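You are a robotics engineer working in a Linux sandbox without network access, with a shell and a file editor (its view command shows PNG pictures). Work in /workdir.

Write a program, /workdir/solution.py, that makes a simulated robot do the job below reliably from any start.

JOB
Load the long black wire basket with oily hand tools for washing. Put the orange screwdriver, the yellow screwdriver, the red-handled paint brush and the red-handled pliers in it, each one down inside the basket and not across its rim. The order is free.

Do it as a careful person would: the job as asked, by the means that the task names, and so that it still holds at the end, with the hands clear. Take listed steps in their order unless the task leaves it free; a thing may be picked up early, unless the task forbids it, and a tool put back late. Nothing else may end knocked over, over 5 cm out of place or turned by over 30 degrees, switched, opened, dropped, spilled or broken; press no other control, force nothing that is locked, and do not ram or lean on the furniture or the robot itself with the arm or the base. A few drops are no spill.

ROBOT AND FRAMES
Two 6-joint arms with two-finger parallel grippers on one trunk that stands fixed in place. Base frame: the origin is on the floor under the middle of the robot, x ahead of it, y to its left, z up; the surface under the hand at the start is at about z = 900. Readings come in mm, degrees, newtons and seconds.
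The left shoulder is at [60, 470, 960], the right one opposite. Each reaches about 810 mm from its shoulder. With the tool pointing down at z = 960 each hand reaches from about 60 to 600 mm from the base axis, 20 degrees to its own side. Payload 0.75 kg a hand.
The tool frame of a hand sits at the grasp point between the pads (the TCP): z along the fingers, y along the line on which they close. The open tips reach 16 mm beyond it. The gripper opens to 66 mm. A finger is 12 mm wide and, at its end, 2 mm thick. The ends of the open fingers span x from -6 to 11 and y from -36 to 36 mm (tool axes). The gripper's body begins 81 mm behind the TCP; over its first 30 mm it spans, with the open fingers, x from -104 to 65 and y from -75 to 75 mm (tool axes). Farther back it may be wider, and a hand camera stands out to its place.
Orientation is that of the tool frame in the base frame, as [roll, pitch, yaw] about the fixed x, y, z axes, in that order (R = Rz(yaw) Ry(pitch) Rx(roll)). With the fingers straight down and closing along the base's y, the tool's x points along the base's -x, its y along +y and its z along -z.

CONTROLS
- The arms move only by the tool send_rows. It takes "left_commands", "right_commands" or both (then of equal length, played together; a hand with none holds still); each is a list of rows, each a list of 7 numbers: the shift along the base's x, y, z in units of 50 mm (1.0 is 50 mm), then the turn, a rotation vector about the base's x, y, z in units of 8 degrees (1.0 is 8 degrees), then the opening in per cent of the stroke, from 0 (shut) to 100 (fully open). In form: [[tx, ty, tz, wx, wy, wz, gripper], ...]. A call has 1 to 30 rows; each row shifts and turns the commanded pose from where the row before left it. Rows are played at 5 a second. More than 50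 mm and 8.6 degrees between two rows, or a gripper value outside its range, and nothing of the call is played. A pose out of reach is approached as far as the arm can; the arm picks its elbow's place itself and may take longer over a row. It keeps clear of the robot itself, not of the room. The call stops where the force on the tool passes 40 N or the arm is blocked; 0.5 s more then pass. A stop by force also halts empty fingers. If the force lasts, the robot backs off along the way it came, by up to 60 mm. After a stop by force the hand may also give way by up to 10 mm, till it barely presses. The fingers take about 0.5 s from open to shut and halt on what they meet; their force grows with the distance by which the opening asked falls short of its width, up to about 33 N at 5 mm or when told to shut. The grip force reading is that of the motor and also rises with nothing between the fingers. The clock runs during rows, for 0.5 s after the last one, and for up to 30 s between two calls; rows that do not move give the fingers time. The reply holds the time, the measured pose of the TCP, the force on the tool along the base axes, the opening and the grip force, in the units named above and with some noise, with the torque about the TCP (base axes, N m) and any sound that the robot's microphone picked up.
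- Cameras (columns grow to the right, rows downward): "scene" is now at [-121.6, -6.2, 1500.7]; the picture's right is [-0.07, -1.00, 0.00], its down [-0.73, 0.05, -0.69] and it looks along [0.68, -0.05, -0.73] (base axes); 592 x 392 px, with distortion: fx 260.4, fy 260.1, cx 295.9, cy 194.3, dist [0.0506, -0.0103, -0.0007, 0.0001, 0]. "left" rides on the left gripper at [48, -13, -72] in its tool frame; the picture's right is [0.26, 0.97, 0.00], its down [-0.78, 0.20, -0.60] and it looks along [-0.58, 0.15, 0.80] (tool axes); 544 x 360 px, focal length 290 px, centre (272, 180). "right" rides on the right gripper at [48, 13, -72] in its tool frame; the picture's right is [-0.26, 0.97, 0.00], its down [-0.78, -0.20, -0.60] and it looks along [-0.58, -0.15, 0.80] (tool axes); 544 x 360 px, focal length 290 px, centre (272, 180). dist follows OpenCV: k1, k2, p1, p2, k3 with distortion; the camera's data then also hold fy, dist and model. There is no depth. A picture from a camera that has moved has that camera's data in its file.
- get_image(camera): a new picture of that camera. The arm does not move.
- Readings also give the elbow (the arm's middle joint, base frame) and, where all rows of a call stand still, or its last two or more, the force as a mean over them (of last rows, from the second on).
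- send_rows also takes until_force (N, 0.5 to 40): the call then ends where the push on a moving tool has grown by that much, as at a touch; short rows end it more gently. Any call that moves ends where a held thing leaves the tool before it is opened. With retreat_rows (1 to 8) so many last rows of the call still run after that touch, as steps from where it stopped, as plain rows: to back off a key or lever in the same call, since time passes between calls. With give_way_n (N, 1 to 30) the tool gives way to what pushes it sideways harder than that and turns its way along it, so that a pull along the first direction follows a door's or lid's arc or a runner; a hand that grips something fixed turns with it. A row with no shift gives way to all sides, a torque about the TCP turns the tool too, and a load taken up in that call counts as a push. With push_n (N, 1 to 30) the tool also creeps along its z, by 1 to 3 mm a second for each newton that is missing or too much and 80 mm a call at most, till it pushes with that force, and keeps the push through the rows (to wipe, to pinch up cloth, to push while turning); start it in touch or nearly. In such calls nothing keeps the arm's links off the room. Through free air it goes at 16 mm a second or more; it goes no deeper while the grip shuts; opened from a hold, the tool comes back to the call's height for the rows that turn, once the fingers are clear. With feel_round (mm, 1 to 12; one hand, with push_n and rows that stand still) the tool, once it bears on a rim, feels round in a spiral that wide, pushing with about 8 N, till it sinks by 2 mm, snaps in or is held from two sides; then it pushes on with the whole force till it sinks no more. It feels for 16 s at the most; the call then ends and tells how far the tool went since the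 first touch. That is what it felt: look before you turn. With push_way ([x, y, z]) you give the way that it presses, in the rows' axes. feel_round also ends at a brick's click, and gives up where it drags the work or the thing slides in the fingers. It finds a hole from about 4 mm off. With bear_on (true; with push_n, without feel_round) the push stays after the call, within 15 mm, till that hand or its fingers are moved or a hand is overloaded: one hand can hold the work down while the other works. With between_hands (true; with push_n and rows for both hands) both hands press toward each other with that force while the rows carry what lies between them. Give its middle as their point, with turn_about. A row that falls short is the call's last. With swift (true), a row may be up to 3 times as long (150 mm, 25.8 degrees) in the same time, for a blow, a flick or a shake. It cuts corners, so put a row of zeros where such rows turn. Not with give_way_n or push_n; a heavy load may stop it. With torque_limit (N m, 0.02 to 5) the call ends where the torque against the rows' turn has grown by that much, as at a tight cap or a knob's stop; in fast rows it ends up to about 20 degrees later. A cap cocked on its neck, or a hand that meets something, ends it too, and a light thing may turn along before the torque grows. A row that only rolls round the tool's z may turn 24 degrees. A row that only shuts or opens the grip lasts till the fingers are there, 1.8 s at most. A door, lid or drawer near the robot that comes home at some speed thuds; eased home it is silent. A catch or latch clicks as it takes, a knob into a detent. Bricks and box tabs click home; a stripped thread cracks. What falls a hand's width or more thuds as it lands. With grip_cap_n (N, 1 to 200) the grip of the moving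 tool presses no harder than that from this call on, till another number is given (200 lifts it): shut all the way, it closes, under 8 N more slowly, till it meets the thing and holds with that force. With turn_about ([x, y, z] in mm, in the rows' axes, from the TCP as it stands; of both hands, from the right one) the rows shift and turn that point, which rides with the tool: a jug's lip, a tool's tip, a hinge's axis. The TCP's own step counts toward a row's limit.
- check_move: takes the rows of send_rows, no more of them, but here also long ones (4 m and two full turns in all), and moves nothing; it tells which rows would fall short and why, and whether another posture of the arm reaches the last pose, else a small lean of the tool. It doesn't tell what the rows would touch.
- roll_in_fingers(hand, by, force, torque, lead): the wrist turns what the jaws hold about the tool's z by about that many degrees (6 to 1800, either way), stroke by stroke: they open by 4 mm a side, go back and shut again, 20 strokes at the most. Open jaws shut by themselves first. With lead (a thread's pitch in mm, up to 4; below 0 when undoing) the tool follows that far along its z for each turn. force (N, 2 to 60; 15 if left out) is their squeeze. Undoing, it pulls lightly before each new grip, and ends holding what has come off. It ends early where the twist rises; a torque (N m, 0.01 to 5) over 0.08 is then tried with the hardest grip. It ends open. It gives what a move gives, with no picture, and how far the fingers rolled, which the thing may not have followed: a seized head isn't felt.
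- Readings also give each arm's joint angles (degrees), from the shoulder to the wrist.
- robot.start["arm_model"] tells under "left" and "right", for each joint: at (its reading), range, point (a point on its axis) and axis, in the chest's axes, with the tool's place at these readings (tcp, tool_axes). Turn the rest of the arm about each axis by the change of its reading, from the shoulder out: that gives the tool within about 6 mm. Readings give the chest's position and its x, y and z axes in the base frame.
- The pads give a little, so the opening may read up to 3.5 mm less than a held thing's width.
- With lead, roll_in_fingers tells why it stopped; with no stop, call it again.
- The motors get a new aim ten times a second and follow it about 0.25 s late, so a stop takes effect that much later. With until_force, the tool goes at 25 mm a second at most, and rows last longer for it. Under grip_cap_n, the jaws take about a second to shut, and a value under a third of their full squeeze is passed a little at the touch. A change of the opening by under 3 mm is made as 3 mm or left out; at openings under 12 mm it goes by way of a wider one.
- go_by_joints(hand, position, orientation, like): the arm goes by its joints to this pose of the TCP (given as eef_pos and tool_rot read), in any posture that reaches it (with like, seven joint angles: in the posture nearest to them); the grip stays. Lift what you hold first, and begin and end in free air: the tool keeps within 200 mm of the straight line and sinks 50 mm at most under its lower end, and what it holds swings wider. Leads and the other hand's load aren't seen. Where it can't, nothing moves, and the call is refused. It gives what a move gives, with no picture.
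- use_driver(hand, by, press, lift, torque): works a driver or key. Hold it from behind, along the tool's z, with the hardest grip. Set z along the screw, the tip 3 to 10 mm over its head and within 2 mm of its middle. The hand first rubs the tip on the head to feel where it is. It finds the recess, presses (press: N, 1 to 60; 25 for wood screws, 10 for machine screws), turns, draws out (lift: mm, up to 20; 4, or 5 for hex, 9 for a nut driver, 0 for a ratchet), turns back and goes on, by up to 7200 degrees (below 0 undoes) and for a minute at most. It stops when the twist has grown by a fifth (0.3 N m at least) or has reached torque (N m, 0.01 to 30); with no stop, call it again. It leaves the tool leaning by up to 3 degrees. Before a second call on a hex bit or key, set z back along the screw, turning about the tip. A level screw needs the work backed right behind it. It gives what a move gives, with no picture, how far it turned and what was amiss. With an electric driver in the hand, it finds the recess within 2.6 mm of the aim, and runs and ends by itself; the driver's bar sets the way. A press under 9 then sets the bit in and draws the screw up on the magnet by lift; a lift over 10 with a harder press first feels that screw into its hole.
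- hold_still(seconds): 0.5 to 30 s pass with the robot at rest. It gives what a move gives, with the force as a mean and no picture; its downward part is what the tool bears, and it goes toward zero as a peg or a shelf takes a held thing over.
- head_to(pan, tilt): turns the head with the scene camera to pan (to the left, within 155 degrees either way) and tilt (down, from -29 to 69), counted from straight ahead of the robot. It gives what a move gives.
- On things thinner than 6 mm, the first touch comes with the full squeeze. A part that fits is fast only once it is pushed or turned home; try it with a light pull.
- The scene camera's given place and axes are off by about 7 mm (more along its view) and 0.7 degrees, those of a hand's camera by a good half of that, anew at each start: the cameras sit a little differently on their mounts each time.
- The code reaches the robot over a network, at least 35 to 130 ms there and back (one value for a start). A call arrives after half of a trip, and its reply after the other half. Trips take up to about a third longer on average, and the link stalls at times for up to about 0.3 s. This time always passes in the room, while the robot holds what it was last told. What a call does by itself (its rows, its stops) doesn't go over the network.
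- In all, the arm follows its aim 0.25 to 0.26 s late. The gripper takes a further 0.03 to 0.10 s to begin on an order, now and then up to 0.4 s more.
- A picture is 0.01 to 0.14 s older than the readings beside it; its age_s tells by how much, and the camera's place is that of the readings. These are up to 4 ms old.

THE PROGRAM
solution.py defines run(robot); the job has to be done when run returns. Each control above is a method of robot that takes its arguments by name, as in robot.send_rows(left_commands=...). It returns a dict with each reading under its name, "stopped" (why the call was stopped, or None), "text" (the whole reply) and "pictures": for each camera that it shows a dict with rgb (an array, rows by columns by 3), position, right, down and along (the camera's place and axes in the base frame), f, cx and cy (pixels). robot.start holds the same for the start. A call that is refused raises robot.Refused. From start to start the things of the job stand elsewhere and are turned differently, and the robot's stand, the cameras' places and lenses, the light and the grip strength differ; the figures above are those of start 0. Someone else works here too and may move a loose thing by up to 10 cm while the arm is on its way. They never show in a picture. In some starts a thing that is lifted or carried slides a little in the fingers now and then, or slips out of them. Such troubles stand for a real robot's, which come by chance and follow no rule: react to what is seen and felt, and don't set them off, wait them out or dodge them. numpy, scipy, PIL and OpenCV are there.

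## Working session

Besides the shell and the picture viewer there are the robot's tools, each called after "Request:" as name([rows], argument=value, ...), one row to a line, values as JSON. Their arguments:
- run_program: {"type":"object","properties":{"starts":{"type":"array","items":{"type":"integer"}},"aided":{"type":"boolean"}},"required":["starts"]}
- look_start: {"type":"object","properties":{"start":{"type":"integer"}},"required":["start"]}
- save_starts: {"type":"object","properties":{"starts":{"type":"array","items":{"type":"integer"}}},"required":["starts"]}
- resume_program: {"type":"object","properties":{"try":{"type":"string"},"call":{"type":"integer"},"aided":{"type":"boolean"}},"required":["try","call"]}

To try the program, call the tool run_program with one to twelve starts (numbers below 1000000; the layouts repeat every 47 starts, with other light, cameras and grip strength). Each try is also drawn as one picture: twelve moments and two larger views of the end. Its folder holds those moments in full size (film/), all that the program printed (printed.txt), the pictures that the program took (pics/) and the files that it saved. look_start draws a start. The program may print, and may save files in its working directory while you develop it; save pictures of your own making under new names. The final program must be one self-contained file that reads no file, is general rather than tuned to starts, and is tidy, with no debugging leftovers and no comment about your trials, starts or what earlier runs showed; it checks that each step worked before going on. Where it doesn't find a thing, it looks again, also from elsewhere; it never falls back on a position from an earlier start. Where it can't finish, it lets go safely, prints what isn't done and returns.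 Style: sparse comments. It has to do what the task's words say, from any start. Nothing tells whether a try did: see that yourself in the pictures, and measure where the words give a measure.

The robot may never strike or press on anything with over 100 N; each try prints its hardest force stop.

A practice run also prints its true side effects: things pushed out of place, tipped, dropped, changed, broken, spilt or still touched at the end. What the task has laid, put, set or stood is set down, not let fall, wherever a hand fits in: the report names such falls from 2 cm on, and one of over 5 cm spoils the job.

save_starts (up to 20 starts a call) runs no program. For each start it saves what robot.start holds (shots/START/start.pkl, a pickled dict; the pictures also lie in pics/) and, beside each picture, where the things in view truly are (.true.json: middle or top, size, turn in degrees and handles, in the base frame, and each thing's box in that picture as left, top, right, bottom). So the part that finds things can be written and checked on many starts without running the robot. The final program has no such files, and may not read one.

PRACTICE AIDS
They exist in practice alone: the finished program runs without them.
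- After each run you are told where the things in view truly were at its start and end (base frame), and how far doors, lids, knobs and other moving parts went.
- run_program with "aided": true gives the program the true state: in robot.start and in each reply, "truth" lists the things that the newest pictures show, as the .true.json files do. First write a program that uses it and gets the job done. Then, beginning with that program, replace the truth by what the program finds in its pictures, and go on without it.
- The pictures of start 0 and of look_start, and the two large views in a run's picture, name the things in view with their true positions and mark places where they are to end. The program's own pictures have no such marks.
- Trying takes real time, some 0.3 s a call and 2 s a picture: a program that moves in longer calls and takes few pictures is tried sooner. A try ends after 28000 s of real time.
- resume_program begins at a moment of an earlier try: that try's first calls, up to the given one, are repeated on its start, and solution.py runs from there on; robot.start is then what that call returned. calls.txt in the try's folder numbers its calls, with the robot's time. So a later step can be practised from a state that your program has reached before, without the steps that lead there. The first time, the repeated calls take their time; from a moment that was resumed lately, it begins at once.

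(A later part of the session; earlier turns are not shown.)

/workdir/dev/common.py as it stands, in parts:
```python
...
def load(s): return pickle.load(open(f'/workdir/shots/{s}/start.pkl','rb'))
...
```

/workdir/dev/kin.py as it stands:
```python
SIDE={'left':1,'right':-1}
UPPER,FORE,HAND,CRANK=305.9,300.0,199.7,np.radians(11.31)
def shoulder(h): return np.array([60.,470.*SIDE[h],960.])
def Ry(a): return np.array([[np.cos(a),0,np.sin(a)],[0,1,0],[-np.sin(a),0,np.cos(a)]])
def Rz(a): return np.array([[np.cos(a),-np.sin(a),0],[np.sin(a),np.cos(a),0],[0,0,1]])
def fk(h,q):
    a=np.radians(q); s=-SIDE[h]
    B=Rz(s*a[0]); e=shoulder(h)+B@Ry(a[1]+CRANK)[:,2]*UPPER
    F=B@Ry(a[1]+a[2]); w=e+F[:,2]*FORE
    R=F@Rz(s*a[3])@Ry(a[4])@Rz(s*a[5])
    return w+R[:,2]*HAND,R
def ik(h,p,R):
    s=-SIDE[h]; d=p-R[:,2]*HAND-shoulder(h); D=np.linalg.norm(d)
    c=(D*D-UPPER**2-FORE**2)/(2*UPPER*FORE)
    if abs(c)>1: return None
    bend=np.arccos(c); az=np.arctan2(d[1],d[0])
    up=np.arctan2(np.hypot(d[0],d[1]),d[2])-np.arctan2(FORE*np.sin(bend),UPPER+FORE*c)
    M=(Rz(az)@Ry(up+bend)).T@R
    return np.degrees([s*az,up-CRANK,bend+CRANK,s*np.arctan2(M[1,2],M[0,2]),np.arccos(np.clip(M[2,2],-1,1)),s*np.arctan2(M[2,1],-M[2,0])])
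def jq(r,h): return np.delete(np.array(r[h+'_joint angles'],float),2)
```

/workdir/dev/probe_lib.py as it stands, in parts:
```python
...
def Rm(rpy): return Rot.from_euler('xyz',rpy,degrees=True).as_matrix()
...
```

Request:
run_program(starts=[0,1,3,4,9,13], aided=true)

```text
start 0: the program ran to its end; ended at 57 s after 63 calls; force stops 0; side effects: none; picture: runs/009_start0/film.png
truly, at the start (base frame, mm): orange screwdriver middle [261.0, 33.0, 920.0], turned 96.0 degrees; mesh basket top [445.0, -80.0, 905.0], turned -90.0 degrees; yellow screwdriver middle [323.0, -393.0, 913.0], turned -100.0 degrees; paint brush middle [426.0, 271.0, 908.0], turned 91.0 degrees; ring pliers middle [599.0, -441.0, 906.0], turned 94.0 degrees; hex key middle [404.0, -434.0, 902.0], turned -175.0 degrees; shift solenoid middle [472.0, -660.0, 1011.0], turned -158.0 degrees; shift solenoid middle [486.0, -692.0, 1011.0], turned -158.0 degrees; shift solenoid middle [496.0, -720.0, 1011.0], turned -158.0 degrees; shift solenoid middle [506.0, -751.0, 1011.0], turned -158.0 degrees; valve body middle [454.0, -775.0, 1010.0], turned -158.0 degrees; clutch drum middle [421.0, -759.0, 940.0], turned -90.0 degrees; pliers handle middle [609.0, -393.0, 906.0], turned to -0.0 degrees (shut 0.0, open 24.0); shift solenoid middle [518.0, -782.0, 1011.0], turned -158.0 degrees; funnel middle [580.0, 240.0, 962.0], turned -90.0 degrees; spacer sleeve middle [609.0, -323.0, 903.0], turned -90.0 degrees
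truly, at the end (base frame, mm): orange screwdriver middle [261.0, 33.0, 920.0], turned 96.0 degrees; mesh basket top [445.0, -80.0, 905.0], turned -90.0 degrees; yellow screwdriver middle [323.0, -393.0, 913.0], turned -100.0 degrees; paint brush middle [426.0, 271.0, 908.0], turned 91.0 degrees; ring pliers middle [599.0, -441.0, 906.0], turned 94.0 degrees; shift solenoid middle [472.0, -660.0, 1011.0], turned -158.0 degrees; shift solenoid middle [486.0, -692.0, 1011.0], turned -158.0 degrees; shift solenoid middle [496.0, -720.0, 1011.0], turned -158.0 degrees; valve body middle [454.0, -775.0, 1010.0], turned -158.0 degrees; clutch drum middle [421.0, -759.0, 940.0], turned -90.0 degrees; shift solenoid middle [506.0, -751.0, 1011.0], turned -158.0 degrees; shift solenoid middle [518.0, -782.0, 1011.0], turned -158.0 degrees
truly, parts that move: pliers handle turns from 0 (shut) to 24 (open) degrees: -0 at the start, -0 to -0 on the way, -0 at the end; test key slides from 0 (shut) to 2 (open) mm: -0 at the start, -0 to -0 on the way, -0 at the end; tester on key slides from 0 (shut) to 2 (open) mm: -0 at the start, -0 to -0 on the way, -0 at the end
1.1 -7.2] rot [-0.1  0.6 -0. ] F [10.5, -7.5, 8.4] open 23.0 0.0 stop None pics []
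left t 38.7 cmd [ 447.4   36.1 1090.7] err [ 0.3  2.8 -5.7] rot [-0.2  0.6  0.1] F [-19.5, 18.4, -12.5] open 23.0 0.1 stop None pics []
left t 39.7 cmd [ 453.7   85.1 1103.5] err [  2.4  -4.  -18.6] rot [0.7 1.8 0.4] F [-10.0, 6.1, -10.2] open 23.0 0.1 stop None pics []
left t 40.6 cmd [ 454.8   82.9 1098.8] err [  1.8  -2.2 -11.8] rot [0.4 1.3 0. ] F [12.4, -8.8, 6.8] open 23.0 0.1 stop None pics []
left t 41.4 cmd [ 456.4   76.7 1098.6] err [ 1.2  1.  -5. ] rot [-0.1  0.6  0.1] F [-21.7, 17.2, -13.8] open 23.0 0.0 stop None pics []
left t 42.2 cmd [ 428.7   81.  1096.8] err [  6.2  -3.3 -21.2] rot [1.4 2.1 0.4] F [22.4, -15.9, 9.9] open 23.0 0.0 stop None pics []
left t 43.4 cmd [ 430.2   81.4 1109. ] err [  2.2  -2.3 -11.7] rot [0.7 1.2 0.1] F [2.0, -1.1, 0.7] open 23.0 0.0 stop None pics []
left t 44.2 cmd [ 430.6   82.3 1109.9] err [  2.   -3.4 -12.4] rot [0.6 1.2 0.1] F [-0.9, -0.7, -0.6] open 23.0 0.0 stop None pics []
left t 45.0 cmd [ 437.2   58.1 1090.3] err [ 3.7  0.6 -9.3] rot [0.6 1.1 0. ] F [12.7, -7.8, 8.5] open 23.0 0.0 stop None pics []
left t 45.9 cmd [ 435.8   62.8 1090.5] err [  3.4  -3.5 -20.1] rot [ 1.2  2.1 -0.1] F [22.9, -16.9, 8.8] open 23.0 0.0 stop None pics []
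left t 46.8 cmd [ 438.5   63.1 1086.7] err [  1.8  -3.9 -17.5] rot [ 0.9  1.8 -0.2] F [18.7, -14.4, 8.8] open 23.0 0.0 stop None pics []
left t 47.6 cmd [ 456.2   79.7 1111.8] err [  0.7  -3.4 -16.3] rot [ 0.6  1.5 -0.5] F [-11.0, 6.7, -9.8] open 23.0 0.1 stop None pics []
left t 48.5 cmd [ 459.6   80.9 1109.5] err [  0.1  -2.  -11.8] rot [0.4 1.4 0.1] F [-14.4, 10.0, -11.6] open 23.0 0.0 stop None pics []
left t 49.3 cmd [ 459.7   85.  1111.1] err [  1.7  -3.9 -11.7] rot [0.3 1.1 0.1] F [6.1, -6.2, 3.4] open 23.0 0.1 stop None pics []
left t 50.5 cmd [ 436.5   89.9 1085.5] err [ 1.   1.  -2.5] rot [-0.3  0.7  0.1] F [-19.0, 16.9, -12.7] open 23.0 0.1 stop None pics []
left t 51.4 cmd [ 439.3   92.8 1086.8] err [-1.8 -1.2 -3.9] rot [-0.1  0.7 -0. ] F [-15.8, 12.3, -10.6] open 23.0 0.0 stop None pics []
left t 52.2 cmd [ 442.2   85.5 1084.5] err [ 0.9  2.1 -2.9] rot [-0.1  0.7  0.1] F [-21.0, 19.1, -14.8] open 23.0 0.0 stop None pics []
left t 54.5 cmd [ 330.  330. 1120.] err [ 3.8 -4.8 -6.9] rot [-0.4  0.7 -0.1] F [10.9, -6.7, 5.3] open 23.0 0.1 stop None pics []
left t 57.3 cmd [ 250.  470. 1180.] err [ 3.6 -2.2 -2.4] rot [ 0.   0.9 -0.5] F [1.1, -1.5, -8.7] open 23.0 0.0 stop None pics []

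start 1: the program ran to its end; ended at 54 s after 63 calls; force stops 0; side effects: none; picture: runs/009_start1/film.png
truly, at the start (base frame, mm): orange screwdriver middle [337.0, -116.0, 920.0], turned -95.0 degrees; mesh basket top [454.0, -58.0, 905.0], turned -94.0 degrees; yellow screwdriver middle [331.0, -480.0, 913.0], turned 92.0 degrees; paint brush middle [390.0, 245.0, 908.0], turned -154.0 degrees; ring pliers middle [566.0, -434.0, 906.0], turned -21.0 degrees; hex key middle [454.0, -484.0, 902.0], turned -175.0 degrees; shift solenoid middle [522.0, -710.0, 1011.0], turned -158.0 degrees; shift solenoid middle [536.0, -742.0, 1011.0], turned -158.0 degrees; pliers handle middle [606.0, -464.0, 906.0], turned to -0.0 degrees (shut 0.0, open 24.0); shift solenoid middle [546.0, -770.0, 1011.0], turned -158.0 degrees; clutch drum middle [471.0, -809.0, 940.0], turned -90.0 degrees; valve body middle [504.0, -825.0, 1010.0], turned -158.0 degrees
truly, at the end (base frame, mm): orange screwdriver middle [337.0, -116.0, 920.0], turned -95.0 degrees; mesh basket top [454.0, -58.0, 905.0], turned -94.0 degrees; yellow screwdriver middle [331.0, -480.0, 913.0], turned 92.0 degrees; paint brush middle [390.0, 245.0, 908.0], turned -154.0 degrees; ring pliers middle [566.0, -434.0, 906.0], turned -21.0 degrees; hex key middle [454.0, -484.0, 902.0], turned -175.0 degrees; shift solenoid middle [522.0, -710.0, 1011.0], turned -158.0 degrees; shift solenoid middle [536.0, -742.0, 1011.0], turned -158.0 degrees; pliers handle middle [606.0, -464.0, 906.0], turned to -0.0 degrees (shut 0.0, open 24.0)
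truly, parts that move: pliers handle turns from 0 (shut) to 24 (open) degrees: -0 at the start, -0 to -0 on the way, -0 at the end; test key slides from 0 (shut) to 2 (open) mm: -0 at the start, -0 to -0 on the way, -0 at the end; tester on key slides from 0 (shut) to 2 (open) mm: -0 at the start, -0 to -0 on the way, -0 at the end; bath heat key slides from 0 (shut) to 2 (open) mm: -0 at the start, -0 to -0 on the way, -0 at the end
9] rot [ 1.1  2.1 -0.2] F [21.4, -14.0, 6.9] open 23.0 0.0 stop None pics []
left t 36.4 cmd [ 453.1   97.4 1083.9] err [  4.7  -1.2 -20.4] rot [ 1.1  2.1 -0.2] F [23.1, -16.4, 9.3] open 23.0 0.1 stop None pics []
left t 37.5 cmd [ 451.4  103.6 1108.1] err [  1.5  -1.1 -10.7] rot [0.6 1.  0.3] F [-15.3, 9.5, -10.3] open 23.0 0.0 stop None pics []
left t 38.3 cmd [ 447.6  104.5 1099.2] err [  4.3  -2.1 -20.7] rot [1.  2.1 0. ] F [25.8, -15.8, 10.0] open 23.0 0.1 stop None pics []
left t 39.1 cmd [ 443.9  106.5 1103.7] err [  5.5  -2.5 -20. ] rot [0.8 1.8 0. ] F [22.0, -14.0, 8.2] open 23.0 0.1 stop None pics []
left t 40.1 cmd [ 452.4   62.1 1086.8] err [-1.6  3.  -4.9] rot [ 0.2  1.4 -0.3] F [-17.9, 15.0, -10.1] open 23.0 0.1 stop None pics []
left t 40.9 cmd [ 449.8   69.7 1088. ] err [  1.9  -3.6 -19.9] rot [ 1.1  2.2 -0.1] F [21.7, -17.9, 10.4] open 23.0 0.0 stop None pics []
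left t 41.7 cmd [ 453.2   66.9 1095.8] err [-1.  -1.2 -4.8] rot [-0.   0.8 -0.4] F [-21.6, 15.5, -13.5] open 23.0 0.1 stop None pics []
left t 42.6 cmd [ 460.    96.1 1114.3] err [-0.3 -1.1 -6.1] rot [0.6 0.7 0.3] F [-19.4, 10.7, -11.4] open 23.0 0.1 stop None pics []
left t 43.5 cmd [ 460.2   93.2 1122.2] err [ 1.5  0.6 -4.1] rot [0.1 0.6 0.2] F [-22.4, 13.7, -14.4] open 23.0 0.0 stop None pics []
left t 44.2 cmd [ 465.1   90.8 1127.9] err [ 1.1 -0.3 -4.6] rot [0.1 0.7 0.1] F [-21.1, 13.5, -12.3] open 23.0 0.0 stop None pics []
left t 45.2 cmd [ 472.8  106.1 1089. ] err [  2.6  -2.9 -21.4] rot [ 1.1  2.7 -0.1] F [23.8, -13.7, 8.6] open 23.0 0.1 stop None pics []
left t 46.0 cmd [ 472.2  110.3 1092. ] err [  3.   -3.7 -21.7] rot [1.  2.4 0. ] F [23.0, -15.0, 7.9] open 23.0 0.1 stop None pics []
left t 46.8 cmd [ 476.3  109.8 1091.8] err [  0.   -2.5 -18.2] rot [0.8 2.  0. ] F [-9.5, 4.0, -10.4] open 23.0 0.2 stop None pics []
left t 47.8 cmd [ 446.1   85.8 1093.4] err [ 0.7 -0.4 -4.9] rot [-0.2  0.7  0.1] F [-20.9, 15.7, -13.7] open 23.0 0.1 stop None pics []
left t 48.6 cmd [ 450.2   87.1 1097.3] err [-2.1 -2.3 -5. ] rot [ 0.1  0.6 -0.2] F [-22.7, 15.9, -14.1] open 23.0 0.1 stop None pics []
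left t 49.4 cmd [ 449.5   87.8 1100.2] err [-1.1 -2.9 -4.5] rot [ 0.1  0.5 -0.1] F [-23.2, 15.7, -14.6] open 23.0 0.0 stop None pics []
left t 51.5 cmd [ 330.  330. 1120.] err [ 3.8 -4.3 -1.7] rot [-0.2  0.7 -0.5] F [11.3, -6.7, 6.1] open 23.0 0.1 stop None pics []
left t 54.3 cmd [ 250.  470. 1180.] err [ 3.  -2.7 -2.3] rot [ 0.   0.9 -0.8] F [1.4, -0.7, -8.9] open 23.0 0.1 stop None pics []

start 3: the program ran to its end; ended at 55 s after 63 calls; force stops 0; side effects: none; picture: runs/009_start3/film.png
truly, at the start (base frame, mm): orange screwdriver middle [298.0, -55.0, 920.0], turned 84.0 degrees; yellow screwdriver middle [258.0, -339.0, 913.0], turned -96.0 degrees; paint brush middle [374.0, 211.0, 908.0], turned -168.0 degrees; ring pliers middle [540.0, -503.0, 906.0], turned 105.0 degrees; mesh basket middle [429.0, -108.0, 972.0], turned 92.0 degrees; hex key middle [404.0, -434.0, 902.0], turned -175.0 degrees; funnel middle [580.0, 240.0, 962.0], turned -90.0 degrees; pliers handle middle [541.0, -453.0, 906.0], turned to -0.0 degrees (shut 0.0, open 24.0)
truly, at the end (base frame, mm): orange screwdriver middle [298.0, -55.0, 920.0], turned 84.0 degrees; mesh basket top [429.0, -108.0, 905.0], turned 92.0 degrees; yellow screwdriver middle [258.0, -339.0, 913.0], turned -96.0 degrees; paint brush middle [374.0, 211.0, 908.0], turned -168.0 degrees; ring pliers middle [540.0, -503.0, 906.0], turned 105.0 degrees; shift solenoid middle [472.0, -660.0, 1011.0], turned -158.0 degrees; shift solenoid middle [486.0, -692.0, 1011.0], turned -158.0 degrees; shift solenoid middle [496.0, -720.0, 1011.0], turned -158.0 degrees; pliers handle middle [541.0, -453.0, 906.0], turned to -0.0 degrees (shut 0.0, open 24.0); valve body middle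 [454.0, -775.0, 1010.0], turned -158.0 degrees; clutch drum middle [421.0, -759.0, 940.0], turned -90.0 degrees; shift solenoid middle [506.0, -751.0, 1011.0], turned -158.0 degrees; shift solenoid middle [518.0, -782.0, 1011.0], turned -158.0 degrees
truly, parts that move: pliers handle turns from 0 (shut) to 24 (open) degrees: -0 at the start, -0 to -0 on the way, -0 at the end; tester on key slides from 0 (shut) to 2 (open) mm: -0 at the start, -0 to -0 on the way, -0 at the end; test key slides from 0 (shut) to 2 (open) mm: -0 at the start, -0 to -0 on the way, -0 at the end
5.4] rot [ 0.1  0.4 -0.1] F [-23.4, 18.7, -13.9] open 23.4 0.1 stop None pics []
left t 37.0 cmd [ 441.2   53.6 1088.5] err [-1.5  0.5 -5.9] rot [ 0.1  0.5 -0. ] F [-24.8, 19.3, -14.3] open 23.4 0.1 stop None pics []
left t 38.0 cmd [ 422.8   27.6 1108.6] err [  4.2  -0.4 -18.2] rot [ 1.2  1.5 -0.2] F [8.8, -7.7, 5.2] open 23.4 0.0 stop None pics []
left t 38.9 cmd [ 416.4   27.8 1100.4] err [  6.7  -2.1 -25.2] rot [1.5 2.2 0.2] F [26.5, -23.1, 11.2] open 23.4 0.1 stop None pics []
left t 39.8 cmd [ 416.5   24.7 1095.2] err [  5.1  -2.2 -25.5] rot [1.5 2.3 0.2] F [26.9, -22.9, 10.9] open 23.4 0.1 stop None pics []
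left t 40.8 cmd [ 419.8   60.9 1093.3] err [  4.8  -4.9 -22.9] rot [1.3 1.8 0.2] F [22.7, -18.9, 7.7] open 23.4 0.1 stop None pics []
left t 41.6 cmd [ 422.8   60.8 1093.3] err [  2.4  -2.1 -22.7] rot [1.4 2.1 0.2] F [-8.1, 4.1, -11.1] open 23.4 0.0 stop None pics []
left t 42.4 cmd [ 422.5   56.9 1087.3] err [  4.1   0.4 -15.6] rot [1.  1.6 0.4] F [18.3, -12.5, 8.9] open 23.4 0.0 stop None pics []
left t 43.1 cmd [ 426.1   35.3 1099.8] err [ 0.1  3.7 -7.4] rot [ 0.5  1.  -0.3] F [-18.9, 17.5, -8.7] open 23.4 0.1 stop None pics []
left t 44.0 cmd [ 427.3   36.3 1103.1] err [ 0.7  0.3 -5.7] rot [ 0.   0.6 -0.1] F [-21.4, 17.7, -13.9] open 23.4 0.2 stop None pics []
left t 44.8 cmd [ 433.8   37.6 1098.3] err [-0.6  0.5 -5.3] rot [0.3 0.7 0.1] F [-20.1, 15.4, -10.9] open 23.4 0.0 stop None pics []
left t 45.7 cmd [ 417.8   -8.7 1093.1] err [-0.8  3.1 -6.6] rot [ 0.5  1.1 -0.3] F [-19.2, 21.0, -10.9] open 23.4 0.2 stop None pics []
left t 46.6 cmd [ 419.1   -6.1 1093.8] err [-1.7  0.2 -7.1] rot [ 0.4  1.  -0.3] F [-18.6, 19.2, -10.6] open 23.4 0.0 stop None pics []
left t 47.4 cmd [ 421.9   -7.  1100.6] err [-1.4 -0.4 -6.7] rot [ 0.2  0.7 -0.2] F [-21.7, 22.1, -14.1] open 23.4 0.1 stop None pics []
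left t 48.3 cmd [ 420.4   55.6 1087.9] err [-0.1 -1.8 -4.3] rot [-0.   0.6  0.4] F [-23.6, 19.9, -14.5] open 23.4 0.1 stop None pics []
left t 49.3 cmd [ 426.    54.8 1089.7] err [-1.1  0.  -4.8] rot [0.2 0.6 0.1] F [-24.8, 20.9, -16.0] open 23.4 0.0 stop None pics []
left t 50.0 cmd [ 421.1   55.5 1082.8] err [  5.2  -2.1 -23.9] rot [1.5 2.3 0.2] F [27.4, -23.9, 13.5] open 23.4 0.1 stop None pics []
left t 52.4 cmd [ 330.  330. 1120.] err [ 4.6 -5.4 -7.3] rot [-0.1  0.9  0.2] F [13.3, -7.3, 6.8] open 23.4 0.0 stop None pics []
left t 55.2 cmd [ 250.  470. 1180.] err [ 3.7 -1.9 -5.1] rot [ 0.   1.2 -0.4] F [1.9, -0.8, -9.1] open 23.4 0.1 stop None pics []

start 4: the program ran to its end; ended at 54 s after 63 calls; force stops 0; side effects: none; picture: runs/009_start4/film.png
truly, at the start (base frame, mm): orange screwdriver middle [295.0, -10.0, 920.0], turned -106.0 degrees; mesh basket top [429.0, -78.0, 905.0], turned 89.0 degrees; yellow screwdriver middle [289.0, -371.0, 913.0], turned 62.0 degrees; paint brush middle [388.0, 382.0, 908.0], turned 80.0 degrees; ring pliers middle [632.0, -418.0, 906.0], turned 161.0 degrees; shift solenoid middle [472.0, -610.0, 1011.0], turned -158.0 degrees; hex key middle [404.0, -384.0, 902.0], turned -175.0 degrees; shift solenoid middle [486.0, -642.0, 1011.0], turned -158.0 degrees; shift solenoid middle [496.0, -670.0, 1011.0], turned -158.0 degrees; valve body middle [454.0, -725.0, 1010.0], turned -158.0 degrees; shift solenoid middle [506.0, -701.0, 1011.0], turned -158.0 degrees; clutch drum middle [421.0, -709.0, 940.0], turned -90.0 degrees; shift solenoid middle [518.0, -732.0, 1011.0], turned -158.0 degrees; pliers handle middle [591.0, -391.0, 906.0], turned to -0.0 degrees (shut 0.0, open 24.0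); funnel middle [580.0, 290.0, 962.0], turned -90.0 degrees
truly, at the end (base frame, mm): orange screwdriver middle [295.0, -10.0, 920.0], turned -106.0 degrees; mesh basket top [429.0, -78.0, 905.0], turned 89.0 degrees; yellow screwdriver middle [289.0, -371.0, 913.0], turned 62.0 degrees; paint brush middle [388.0, 382.0, 908.0], turned 80.0 degrees; ring pliers middle [632.0, -418.0, 906.0], turned 161.0 degrees; shift solenoid middle [472.0, -610.0, 1011.0], turned -158.0 degrees; hex key middle [404.0, -384.0, 902.0], turned -175.0 degrees; shift solenoid middle [486.0, -642.0, 1011.0], turned -158.0 degrees; shift solenoid middle [496.0, -670.0, 1011.0], turned -158.0 degrees; valve body middle [454.0, -725.0, 1010.0], turned -158.0 degrees; clutch drum middle [421.0, -709.0, 940.0], turned -90.0 degrees; shift solenoid middle [506.0, -701.0, 1011.0], turned -158.0 degrees; shift solenoid middle [518.0, -732.0, 1011.0], turned -158.0 degrees; funnel middle [580.0, 290.0, 962.0], turned -90.0 degrees; pliers handle middle [591.0, -391.0, 906.0], turned to -0.0 degrees (shut 0.0, open 24.0)
truly, parts that move: pliers handle turns from 0 (shut) to 24 (open) degrees: -0 at the start, -0 to -0 on the way, -0 at the end; test key slides from 0 (shut) to 2 (open) mm: -0 at the start, -0 to -0 on the way, -0 at the end; tester on key slides from 0 (shut) to 2 (open) mm: -0 at the start, -0 to -0 on the way, -0 at the end
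3  0.6 -0.2] F [-22.3, 17.0, -14.3] open 23.0 0.1 stop None pics []
left t 35.8 cmd [ 440.9   49.1 1118.4] err [  2.6  -3.8 -11.3] rot [ 0.5  0.8 -0. ] F [13.4, -12.2, 8.7] open 23.0 0.0 stop None pics []
left t 36.8 cmd [ 442.    91.4 1101.1] err [  5.8  -5.2 -20.3] rot [0.4 2.2 0.4] F [22.1, -18.8, 9.0] open 23.0 0.1 stop None pics []
left t 37.6 cmd [ 430.4   92.2 1106. ] err [  6.   -1.2 -20.8] rot [ 0.9  2.  -0.2] F [22.3, -17.0, 11.2] open 23.0 0.0 stop None pics []
left t 38.4 cmd [ 433.3   88.7 1103. ] err [  2.4   0.5 -15.6] rot [ 0.7  1.7 -0.1] F [-11.3, 9.2, -10.2] open 23.0 0.2 stop None pics []
left t 39.4 cmd [ 440.1   89.8 1111.7] err [  3.   -3.8 -20.5] rot [ 1.1  2.3 -0.2] F [21.4, -16.6, 9.9] open 23.0 0.1 stop None pics []
left t 40.3 cmd [ 440.2   94.9 1113.6] err [  4.7  -5.1 -18.9] rot [ 0.7  1.8 -0. ] F [20.5, -16.5, 7.8] open 23.0 0.1 stop None pics []
left t 41.0 cmd [ 444.7   94.4 1114.2] err [  1.4  -2.3 -16.8] rot [0.7 1.7 0. ] F [-9.9, 5.9, -11.2] open 23.0 0.0 stop None pics []
left t 41.8 cmd [ 432.4   83.6 1085.3] err [1.3 0.6 0.1] rot [-0.6  0.2 -0.4] F [3.7, -0.6, 6.3] open 23.0 0.0 stop None pics []
left t 42.6 cmd [ 436.    85.7 1093.8] err [-2.2 -0.6 -6.9] rot [-0.1  0.7 -0.5] F [-18.9, 13.2, -11.5] open 23.0 0.1 stop None pics []
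left t 43.4 cmd [ 442.5   81.5 1092.2] err [-2.   0.5 -6.4] rot [-0.1  0.8 -0.5] F [-19.3, 14.4, -11.6] open 23.0 0.0 stop None pics []
left t 44.4 cmd [ 429.2   41.4 1106.6] err [ 0.9  1.9 -7.1] rot [0.4 0.8 0.1] F [-20.1, 17.8, -13.4] open 23.0 0.2 stop None pics []
left t 45.2 cmd [ 435.5   45.  1106.7] err [-1.6 -0.5 -6.6] rot [0.6 0.9 0.1] F [-23.1, 17.4, -14.9] open 23.0 0.0 stop None pics []
left t 46.0 cmd [ 439.1   42.7 1109. ] err [-1.7 -0.  -6.8] rot [ 0.5  0.8 -0.2] F [-23.3, 18.0, -14.8] open 23.0 0.0 stop None pics []
left t 46.8 cmd [ 425.6   64.  1092.4] err [  4.8  -2.4 -18.6] rot [ 0.9  2.3 -0.3] F [22.0, -17.5, 10.6] open 23.0 0.1 stop None pics []
left t 47.6 cmd [ 430.9   61.6 1091. ] err [  0.2  -0.3 -11.2] rot [ 0.5  1.6 -0.3] F [-14.9, 12.3, -12.1] open 23.0 0.1 stop None pics []
left t 48.4 cmd [ 433.4   59.  1088.5] err [-0.5  0.9 -4.3] rot [-0.   1.  -0.2] F [-20.8, 17.1, -12.8] open 23.0 0.1 stop None pics []
left t 50.7 cmd [ 330.  330. 1120.] err [ 3.9 -6.  -5. ] rot [-0.7  0.9 -0.2] F [11.9, -6.9, 6.6] open 23.0 0.0 stop None pics []
left t 53.5 cmd [ 250.  470. 1180.] err [ 3.6 -1.2 -3.1] rot [-0.1  0.7 -0.8] F [0.7, -0.7, -10.4] open 23.0 0.0 stop None pics []

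start 9: the program ran to its end; ended at 40 s after 39 calls; force stops 0; side effects: none; picture: runs/009_start9/film.png
truly, at the start (base frame, mm): orange screwdriver middle [303.0, -64.0, 920.0], turned 61.0 degrees; yellow screwdriver middle [294.0, -367.0, 913.0], turned 136.0 degrees; paint brush middle [332.0, 254.0, 908.0], turned -151.0 degrees; ring pliers middle [585.0, -564.0, 906.0], turned 34.0 degrees; hex key middle [404.0, -484.0, 902.0], turned -175.0 degrees; mesh basket middle [445.0, -130.0, 972.0], turned -90.0 degrees; pump hub bush middle [600.0, 690.0, 945.0], slid to 0.0 (shut 0.0, open 15.0); pump hub middle [600.0, 690.0, 920.0], turned -90.0 degrees; funnel middle [580.0, 190.0, 962.0], turned -90.0 degrees
truly, at the end (base frame, mm): orange screwdriver middle [303.0, -64.0, 920.0], turned 61.0 degrees; mesh basket top [445.0, -130.0, 905.0], turned -90.0 degrees; yellow screwdriver middle [294.0, -367.0, 913.0], turned 136.0 degrees; paint brush middle [332.0, 254.0, 908.0], turned -151.0 degrees; ring pliers middle [585.0, -564.0, 906.0], turned 34.0 degrees; hex key middle [404.0, -484.0, 902.0], turned -175.0 degrees; shift solenoid middle [472.0, -710.0, 1011.0], turned -158.0 degrees; shift solenoid middle [486.0, -742.0, 1011.0], turned -158.0 degrees; shift solenoid middle [496.0, -770.0, 1011.0], turned -158.0 degrees; clutch drum middle [421.0, -809.0, 940.0], turned -90.0 degrees; shift solenoid middle [506.0, -801.0, 1011.0], turned -158.0 degrees; valve body middle [454.0, -825.0, 1010.0], turned -158.0 degrees
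truly, parts that move: pump hub bush slides from 0 (shut) to 15 (open) mm: 0 at the start, 0 to 0 on the way, 0 at the end; pliers handle turns from 0 (shut) to 24 (open) degrees: -0 at the start, -0 to -0 on the way, -0 at the end; test key slides from 0 (shut) to 2 (open) mm: -0 at the start, -0 to -0 on the way, -0 at the end; tester on key slides from 0 (shut) to 2 (open) mm: -0 at the start, -0 to -0 on the way, -0 at the end
rr [  2.9  -0.7 -12.8] rot [-0.7  2.2 -0.1] F [17.1, 8.0, 7.2] open 23.0 0.1 stop None pics []
right t 14.4 cmd [ 431.3 -207.5 1099.2] err [  4.   -0.7 -14.4] rot [-0.7  2.3 -0. ] F [19.4, 8.6, 8.0] open 23.0 0.1 stop None pics []
right t 15.2 cmd [ 455.7 -225.  1113.9] err [-3.   0.8 -3. ] rot [-0.1  1.4  0.1] F [-15.7, -6.9, -9.7] open 23.0 0.1 stop None pics []
right t 16.1 cmd [ 454.6 -221.6 1115.4] err [-0.8 -2.6 -2.9] rot [-0.1  1.2  0.3] F [-17.3, -9.5, -10.5] open 23.0 0.0 stop None pics []
right t 16.9 cmd [ 455.  -227.5 1112.3] err [-0.2  1.1 -3.7] rot [-0.3  1.6  0.3] F [7.8, 3.3, 7.3] open 23.0 0.1 stop None pics []
right t 18.1 cmd [ 451.9 -297.8 1096. ] err [  2.3   2.3 -13.6] rot [-0.3  2.9  0.2] F [18.6, 6.2, 7.3] open 23.0 0.1 stop None pics []
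right t 18.9 cmd [ 449.9 -293.3 1092.8] err [  3.3  -0.9 -13.8] rot [-0.4  2.8  0.3] F [18.7, 4.5, 6.3] open 23.0 0.2 stop None pics []
right t 19.7 cmd [ 445.3 -294.4 1100.9] err [  2.9  -0.3 -17.8] rot [-0.5  3.2  0.2] F [1.8, -0.8, -8.4] open 23.0 0.0 stop None pics []
right t 21.1 cmd [ 451.8 -205.3 1087.2] err [-1.6 -3.3 -4.9] rot [-0.4  1.   0. ] F [-12.1, -6.2, -4.5] open 23.0 0.1 stop None pics []
right t 22.0 cmd [ 447.1 -202.6 1089.1] err [ 1.5 -2.  -6.2] rot [-0.1  1.1  0.2] F [4.1, 1.2, 3.7] open 23.0 0.0 stop None pics []
right t 22.8 cmd [ 444.  -201.1 1084.5] err [  2.2  -1.5 -10.7] rot [-0.4  1.7  0. ] F [12.6, 4.2, 4.8] open 23.0 0.1 stop None pics []
right t 24.6 cmd [ 330. -330. 1120.] err [ 3.7  1.3 -5.9] rot [ 0.1  1.5 -0.1] F [13.6, 6.0, 5.9] open 23.0 0.0 stop None pics []
right t 27.4 cmd [ 250. -470. 1180.] err [ 3.3 -1.5 -4. ] rot [0.5 1.1 0.4] F [2.0, 0.5, -7.0] open 23.0 0.0 stop None pics []
left t 30.2 cmd [ 330.  300. 1120.] err [-2.8  2.8 -1.3] rot [0.  0.9 0.5] F [-10.2, 7.3, -8.6] open 23.0 0.0 stop None pics []
left t 32.6 cmd [ 424.3   29.5 1110.6] err [ 0.7  2.4 -7.3] rot [0.3 0.9 0.6] F [-19.1, 17.6, -13.3] open 23.0 0.0 stop None pics []
left t 33.5 cmd [ 414.    29.9 1108.9] err [  5.1  -4.  -24.1] rot [1.2 2.2 0.1] F [23.4, -22.7, 11.6] open 23.0 0.1 stop None pics []
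left t 34.3 cmd [ 417.7   31.4 1104.7] err [  1.8  -5.4 -21.1] rot [ 1.1  1.9 -0.2] F [20.0, -19.9, 11.5] open 23.0 0.1 stop None pics []
left t 36.6 cmd [ 330.  330. 1120.] err [ 3.5 -6.2 -4.9] rot [-0.5  0.7 -0. ] F [10.5, -7.7, 7.3] open 23.0 0.0 stop None pics []
left t 39.5 cmd [ 250.  470. 1180.] err [ 3.4 -2.5 -3.9] rot [-0.1  0.9 -0.5] F [1.2, -0.7, -8.1] open 23.0 0.0 stop None pics []

start 13: the program ran to its end; ended at 33 s after 35 calls; force stops 0; side effects: none; picture: runs/009_start13/film.png
truly, at the start (base frame, mm): orange screwdriver middle [389.0, -15.0, 920.0], turned -84.0 degrees; mesh basket top [495.0, -80.0, 905.0], turned -90.0 degrees; yellow screwdriver middle [334.0, -347.0, 913.0], turned 97.0 degrees; paint brush middle [462.0, 262.0, 908.0], turned 57.0 degrees; ring pliers middle [539.0, -525.0, 906.0], turned -77.0 degrees; hex key middle [454.0, -434.0, 902.0], turned -175.0 degrees; shift solenoid middle [522.0, -660.0, 1011.0], turned -158.0 degrees; shift solenoid middle [536.0, -692.0, 1011.0], turned -158.0 degrees; pliers handle middle [538.0, -575.0, 906.0], turned to -0.0 degrees (shut 0.0, open 24.0); shift solenoid middle [546.0, -720.0, 1011.0], turned -158.0 degrees; clutch drum middle [471.0, -759.0, 940.0], turned -90.0 degrees; valve body middle [504.0, -775.0, 1010.0], turned -158.0 degrees; shift solenoid middle [556.0, -751.0, 1011.0], turned -158.0 degrees; shift solenoid middle [568.0, -782.0, 1011.0], turned -158.0 degrees
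truly, at the end (base frame, mm): orange screwdriver middle [389.0, -15.0, 920.0], turned -84.0 degrees; mesh basket top [495.0, -80.0, 905.0], turned -90.0 degrees; yellow screwdriver middle [334.0, -347.0, 913.0], turned 97.0 degrees; paint brush middle [462.0, 262.0, 908.0], turned 57.0 degrees; ring pliers middle [539.0, -525.0, 906.0], turned -77.0 degrees; shift solenoid middle [522.0, -660.0, 1011.0], turned -158.0 degrees; shift solenoid middle [536.0, -692.0, 1011.0], turned -158.0 degrees; pliers handle middle [538.0, -575.0, 906.0], turned to -0.0 degrees (shut 0.0, open 24.0); shift solenoid middle [546.0, -720.0, 1011.0], turned -158.0 degrees; clutch drum middle [471.0, -759.0, 940.0], turned -90.0 degrees; valve body middle [504.0, -775.0, 1010.0], turned -158.0 degrees; shift solenoid middle [556.0, -751.0, 1011.0], turned -158.0 degrees
truly, parts that move: pliers handle turns from 0 (shut) to 24 (open) degrees: -0 at the start, -0 to -0 on the way, -0 at the end; test key slides from 0 (shut) to 2 (open) mm: -0 at the start, -0 to -0 on the way, -0 at the end; tester on key slides from 0 (shut) to 2 (open) mm: -0 at the start, -0 to -0 on the way, -0 at the end
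 rot [0.3 1.1 0.1] F [-17.0, -8.7, -8.1] open 23.3 0.1 stop None pics []
right t 11.3 cmd [ 499.4 -204.9 1098.2] err [ 1.6 -0.4 -4.6] rot [ 0.3  1.1 -0.1] F [11.3, 4.8, 10.9] open 23.3 0.0 stop None pics []
right t 12.5 cmd [ 489.6 -147.  1094.8] err [  4.1  -1.8 -20.6] rot [-1.3  2.3 -0.3] F [23.6, 10.8, 8.6] open 23.3 0.0 stop None pics []
right t 13.3 cmd [ 494.1 -149.1 1100. ] err [  0.1  -0.2 -15.4] rot [-0.6  1.7  0.1] F [-13.2, -6.2, -11.4] open 23.3 0.0 stop None pics []
right t 14.0 cmd [ 495.9 -145.8 1106.3] err [-0.9 -2.  -6.5] rot [-0.   0.8 -0.1] F [-22.8, -11.4, -12.4] open 23.3 0.0 stop None pics []
right t 15.2 cmd [ 486.1 -221.5 1096.7] err [  5.6   1.9 -16.1] rot [-0.1  1.8 -0.2] F [21.6, 7.3, 6.2] open 23.3 0.1 stop None pics []
right t 16.0 cmd [ 491.2 -215.4 1103.4] err [-0.1 -2.9 -7.7] rot [ 0.2  1.1 -0.1] F [-18.5, -5.3, -11.7] open 23.3 0.0 stop None pics []
right t 16.7 cmd [ 494.6 -213.6 1107.1] err [-1.  -3.1 -4.2] rot [ 0.3  0.7 -0.1] F [-22.4, -7.5, -12.3] open 23.3 0.0 stop None pics []
right t 17.7 cmd [ 471.4 -169.7 1089.9] err [  2.8  -0.5 -15.2] rot [-0.4  2.1  0.2] F [21.8, 11.2, 9.8] open 23.3 0.0 stop None pics []
right t 18.5 cmd [ 468.5 -171.8 1090.3] err [  3.4   1.  -17.1] rot [-0.7  2.1 -0. ] F [22.7, 11.8, 9.4] open 23.3 0.0 stop None pics []
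right t 19.2 cmd [ 470.  -174.4 1087.3] err [  2.3   1.7 -17.2] rot [-0.8  2.2  0.1] F [23.4, 12.7, 9.0] open 23.3 0.1 stop None pics []
right t 20.4 cmd [ 493.2 -230.8 1093.4] err [-1.3  0.3 -5.3] rot [ 0.5  1.1 -0.4] F [-23.8, -10.0, -14.4] open 23.3 0.1 stop None pics []
right t 21.2 cmd [ 494.1 -231.7 1101.1] err [-0.9 -0.4 -5. ] rot [ 0.3  1.  -0.1] F [-21.3, -9.8, -13.1] open 23.3 0.0 stop None pics []
right t 21.9 cmd [ 490.1 -234.6 1098. ] err [  3.2   2.2 -18.3] rot [-0.4  2.6 -0.1] F [29.1, 13.7, 13.6] open 23.3 0.0 stop None pics []
right t 23.6 cmd [ 330. -330. 1120.] err [ 6.1  3.3 -0.7] rot [0.5 0.8 0.3] F [12.4, 6.1, 6.7] open 23.3 0.0 stop None pics []
right t 26.4 cmd [ 250. -470. 1180.] err [ 3.3  0.8 -3.5] rot [-0.1  1.   0.6] F [1.5, 0.9, -8.0] open 23.3 0.1 stop None pics []
left t 28.9 cmd [ 330.  300. 1120.] err [-3.2  2.7  0.6] rot [0.1 0.7 0.4] F [-9.0, 5.9, -6.6] open 23.7 0.1 stop None pics []
left t 29.7 cmd [ 330.  330. 1120.] err [ 2.7 -2.6 -5.1] rot [ 0.3  1.5 -0.1] F [12.3, -5.9, 8.2] open 23.7 0.0 stop None pics []
left t 32.5 cmd [ 250.  470. 1180.] err [ 2.8 -1.3 -2.4] rot [-0.1  0.8 -0.8] F [2.5, -0.5, -7.7] open 23.7 0.2 stop None pics []
```

```bash
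cd /workdir; cat > dev/jerr.py <<'E'
exec(open('/workdir/dev/probe_lib.py').read()); exec(open('/workdir/dev/kin.py').read())
import glob,cv2
np.set_printoptions(precision=2,suppress=True,linewidth=200)
D=[]
for f in sorted(glob.glob('/workdir/runs/009_*/log.pkl')):
    L=pickle.load(open(f,'rb')); prev={}
    for t,r in L:
        if t!='go': continue
        h,p,R=r['cmd']; qc=ik(h,p,R); qm=ik(h,np.array(r[h+'_eef_pos']),Rm(r[h+'_tool_rot']))
        if qc is None: continue
        if h in prev: D.append((qm-qc,qm-prev[h],qm,SIDE[h]))
        prev[h]=qm
E=np.array([d[0] for d in D]);V=np.array([d[1] for d in D]);Q=np.array([d[2] for d in D])
im=np.full((800,1500,3),255,np.uint8)
for j in range(6):
    ox,oy=250+500*(j%3),200+400*(j//3)
    cv2.line(im,(ox-240,oy),(ox+240,oy),0);cv2.line(im,(ox,oy-190),(ox,oy+190),0)
    for k in (-2,-1,1,2): cv2.line(im,(ox-240,oy+k*70),(ox+240,oy+k*70),(220,220,220))
    for e,v,d in zip(E[:,j],V[:,j],D): cv2.circle(im,(int(ox+np.clip(v,-5.5,5.5)*40),int(oy-e*70)),2,(255,0,0) if d[3]>0 else (0,0,255),-1)
    for sg in(1,-1):
        m=V[:,j]*sg>0.4; print(j,sg,m.sum(),E[m,j].mean().round(2),E[m,j].std().round(2))
cv2.imwrite('/workdir/pics/z.png',im)
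E
python3 dev/jerr.py
```

```text
0 1 60 -0.42 0.16
0 -1 64 0.05 0.32
1 1 69 -0.03 0.51
1 -1 71 1.86 0.6
2 1 103 -0.26 0.39
2 -1 95 0.95 0.67
3 1 46 0.21 0.22
3 -1 49 0.64 0.38
4 1 93 -0.19 0.44
4 -1 86 0.35 0.47
5 1 74 -0.32 0.3
5 -1 65 0.15 0.21
```

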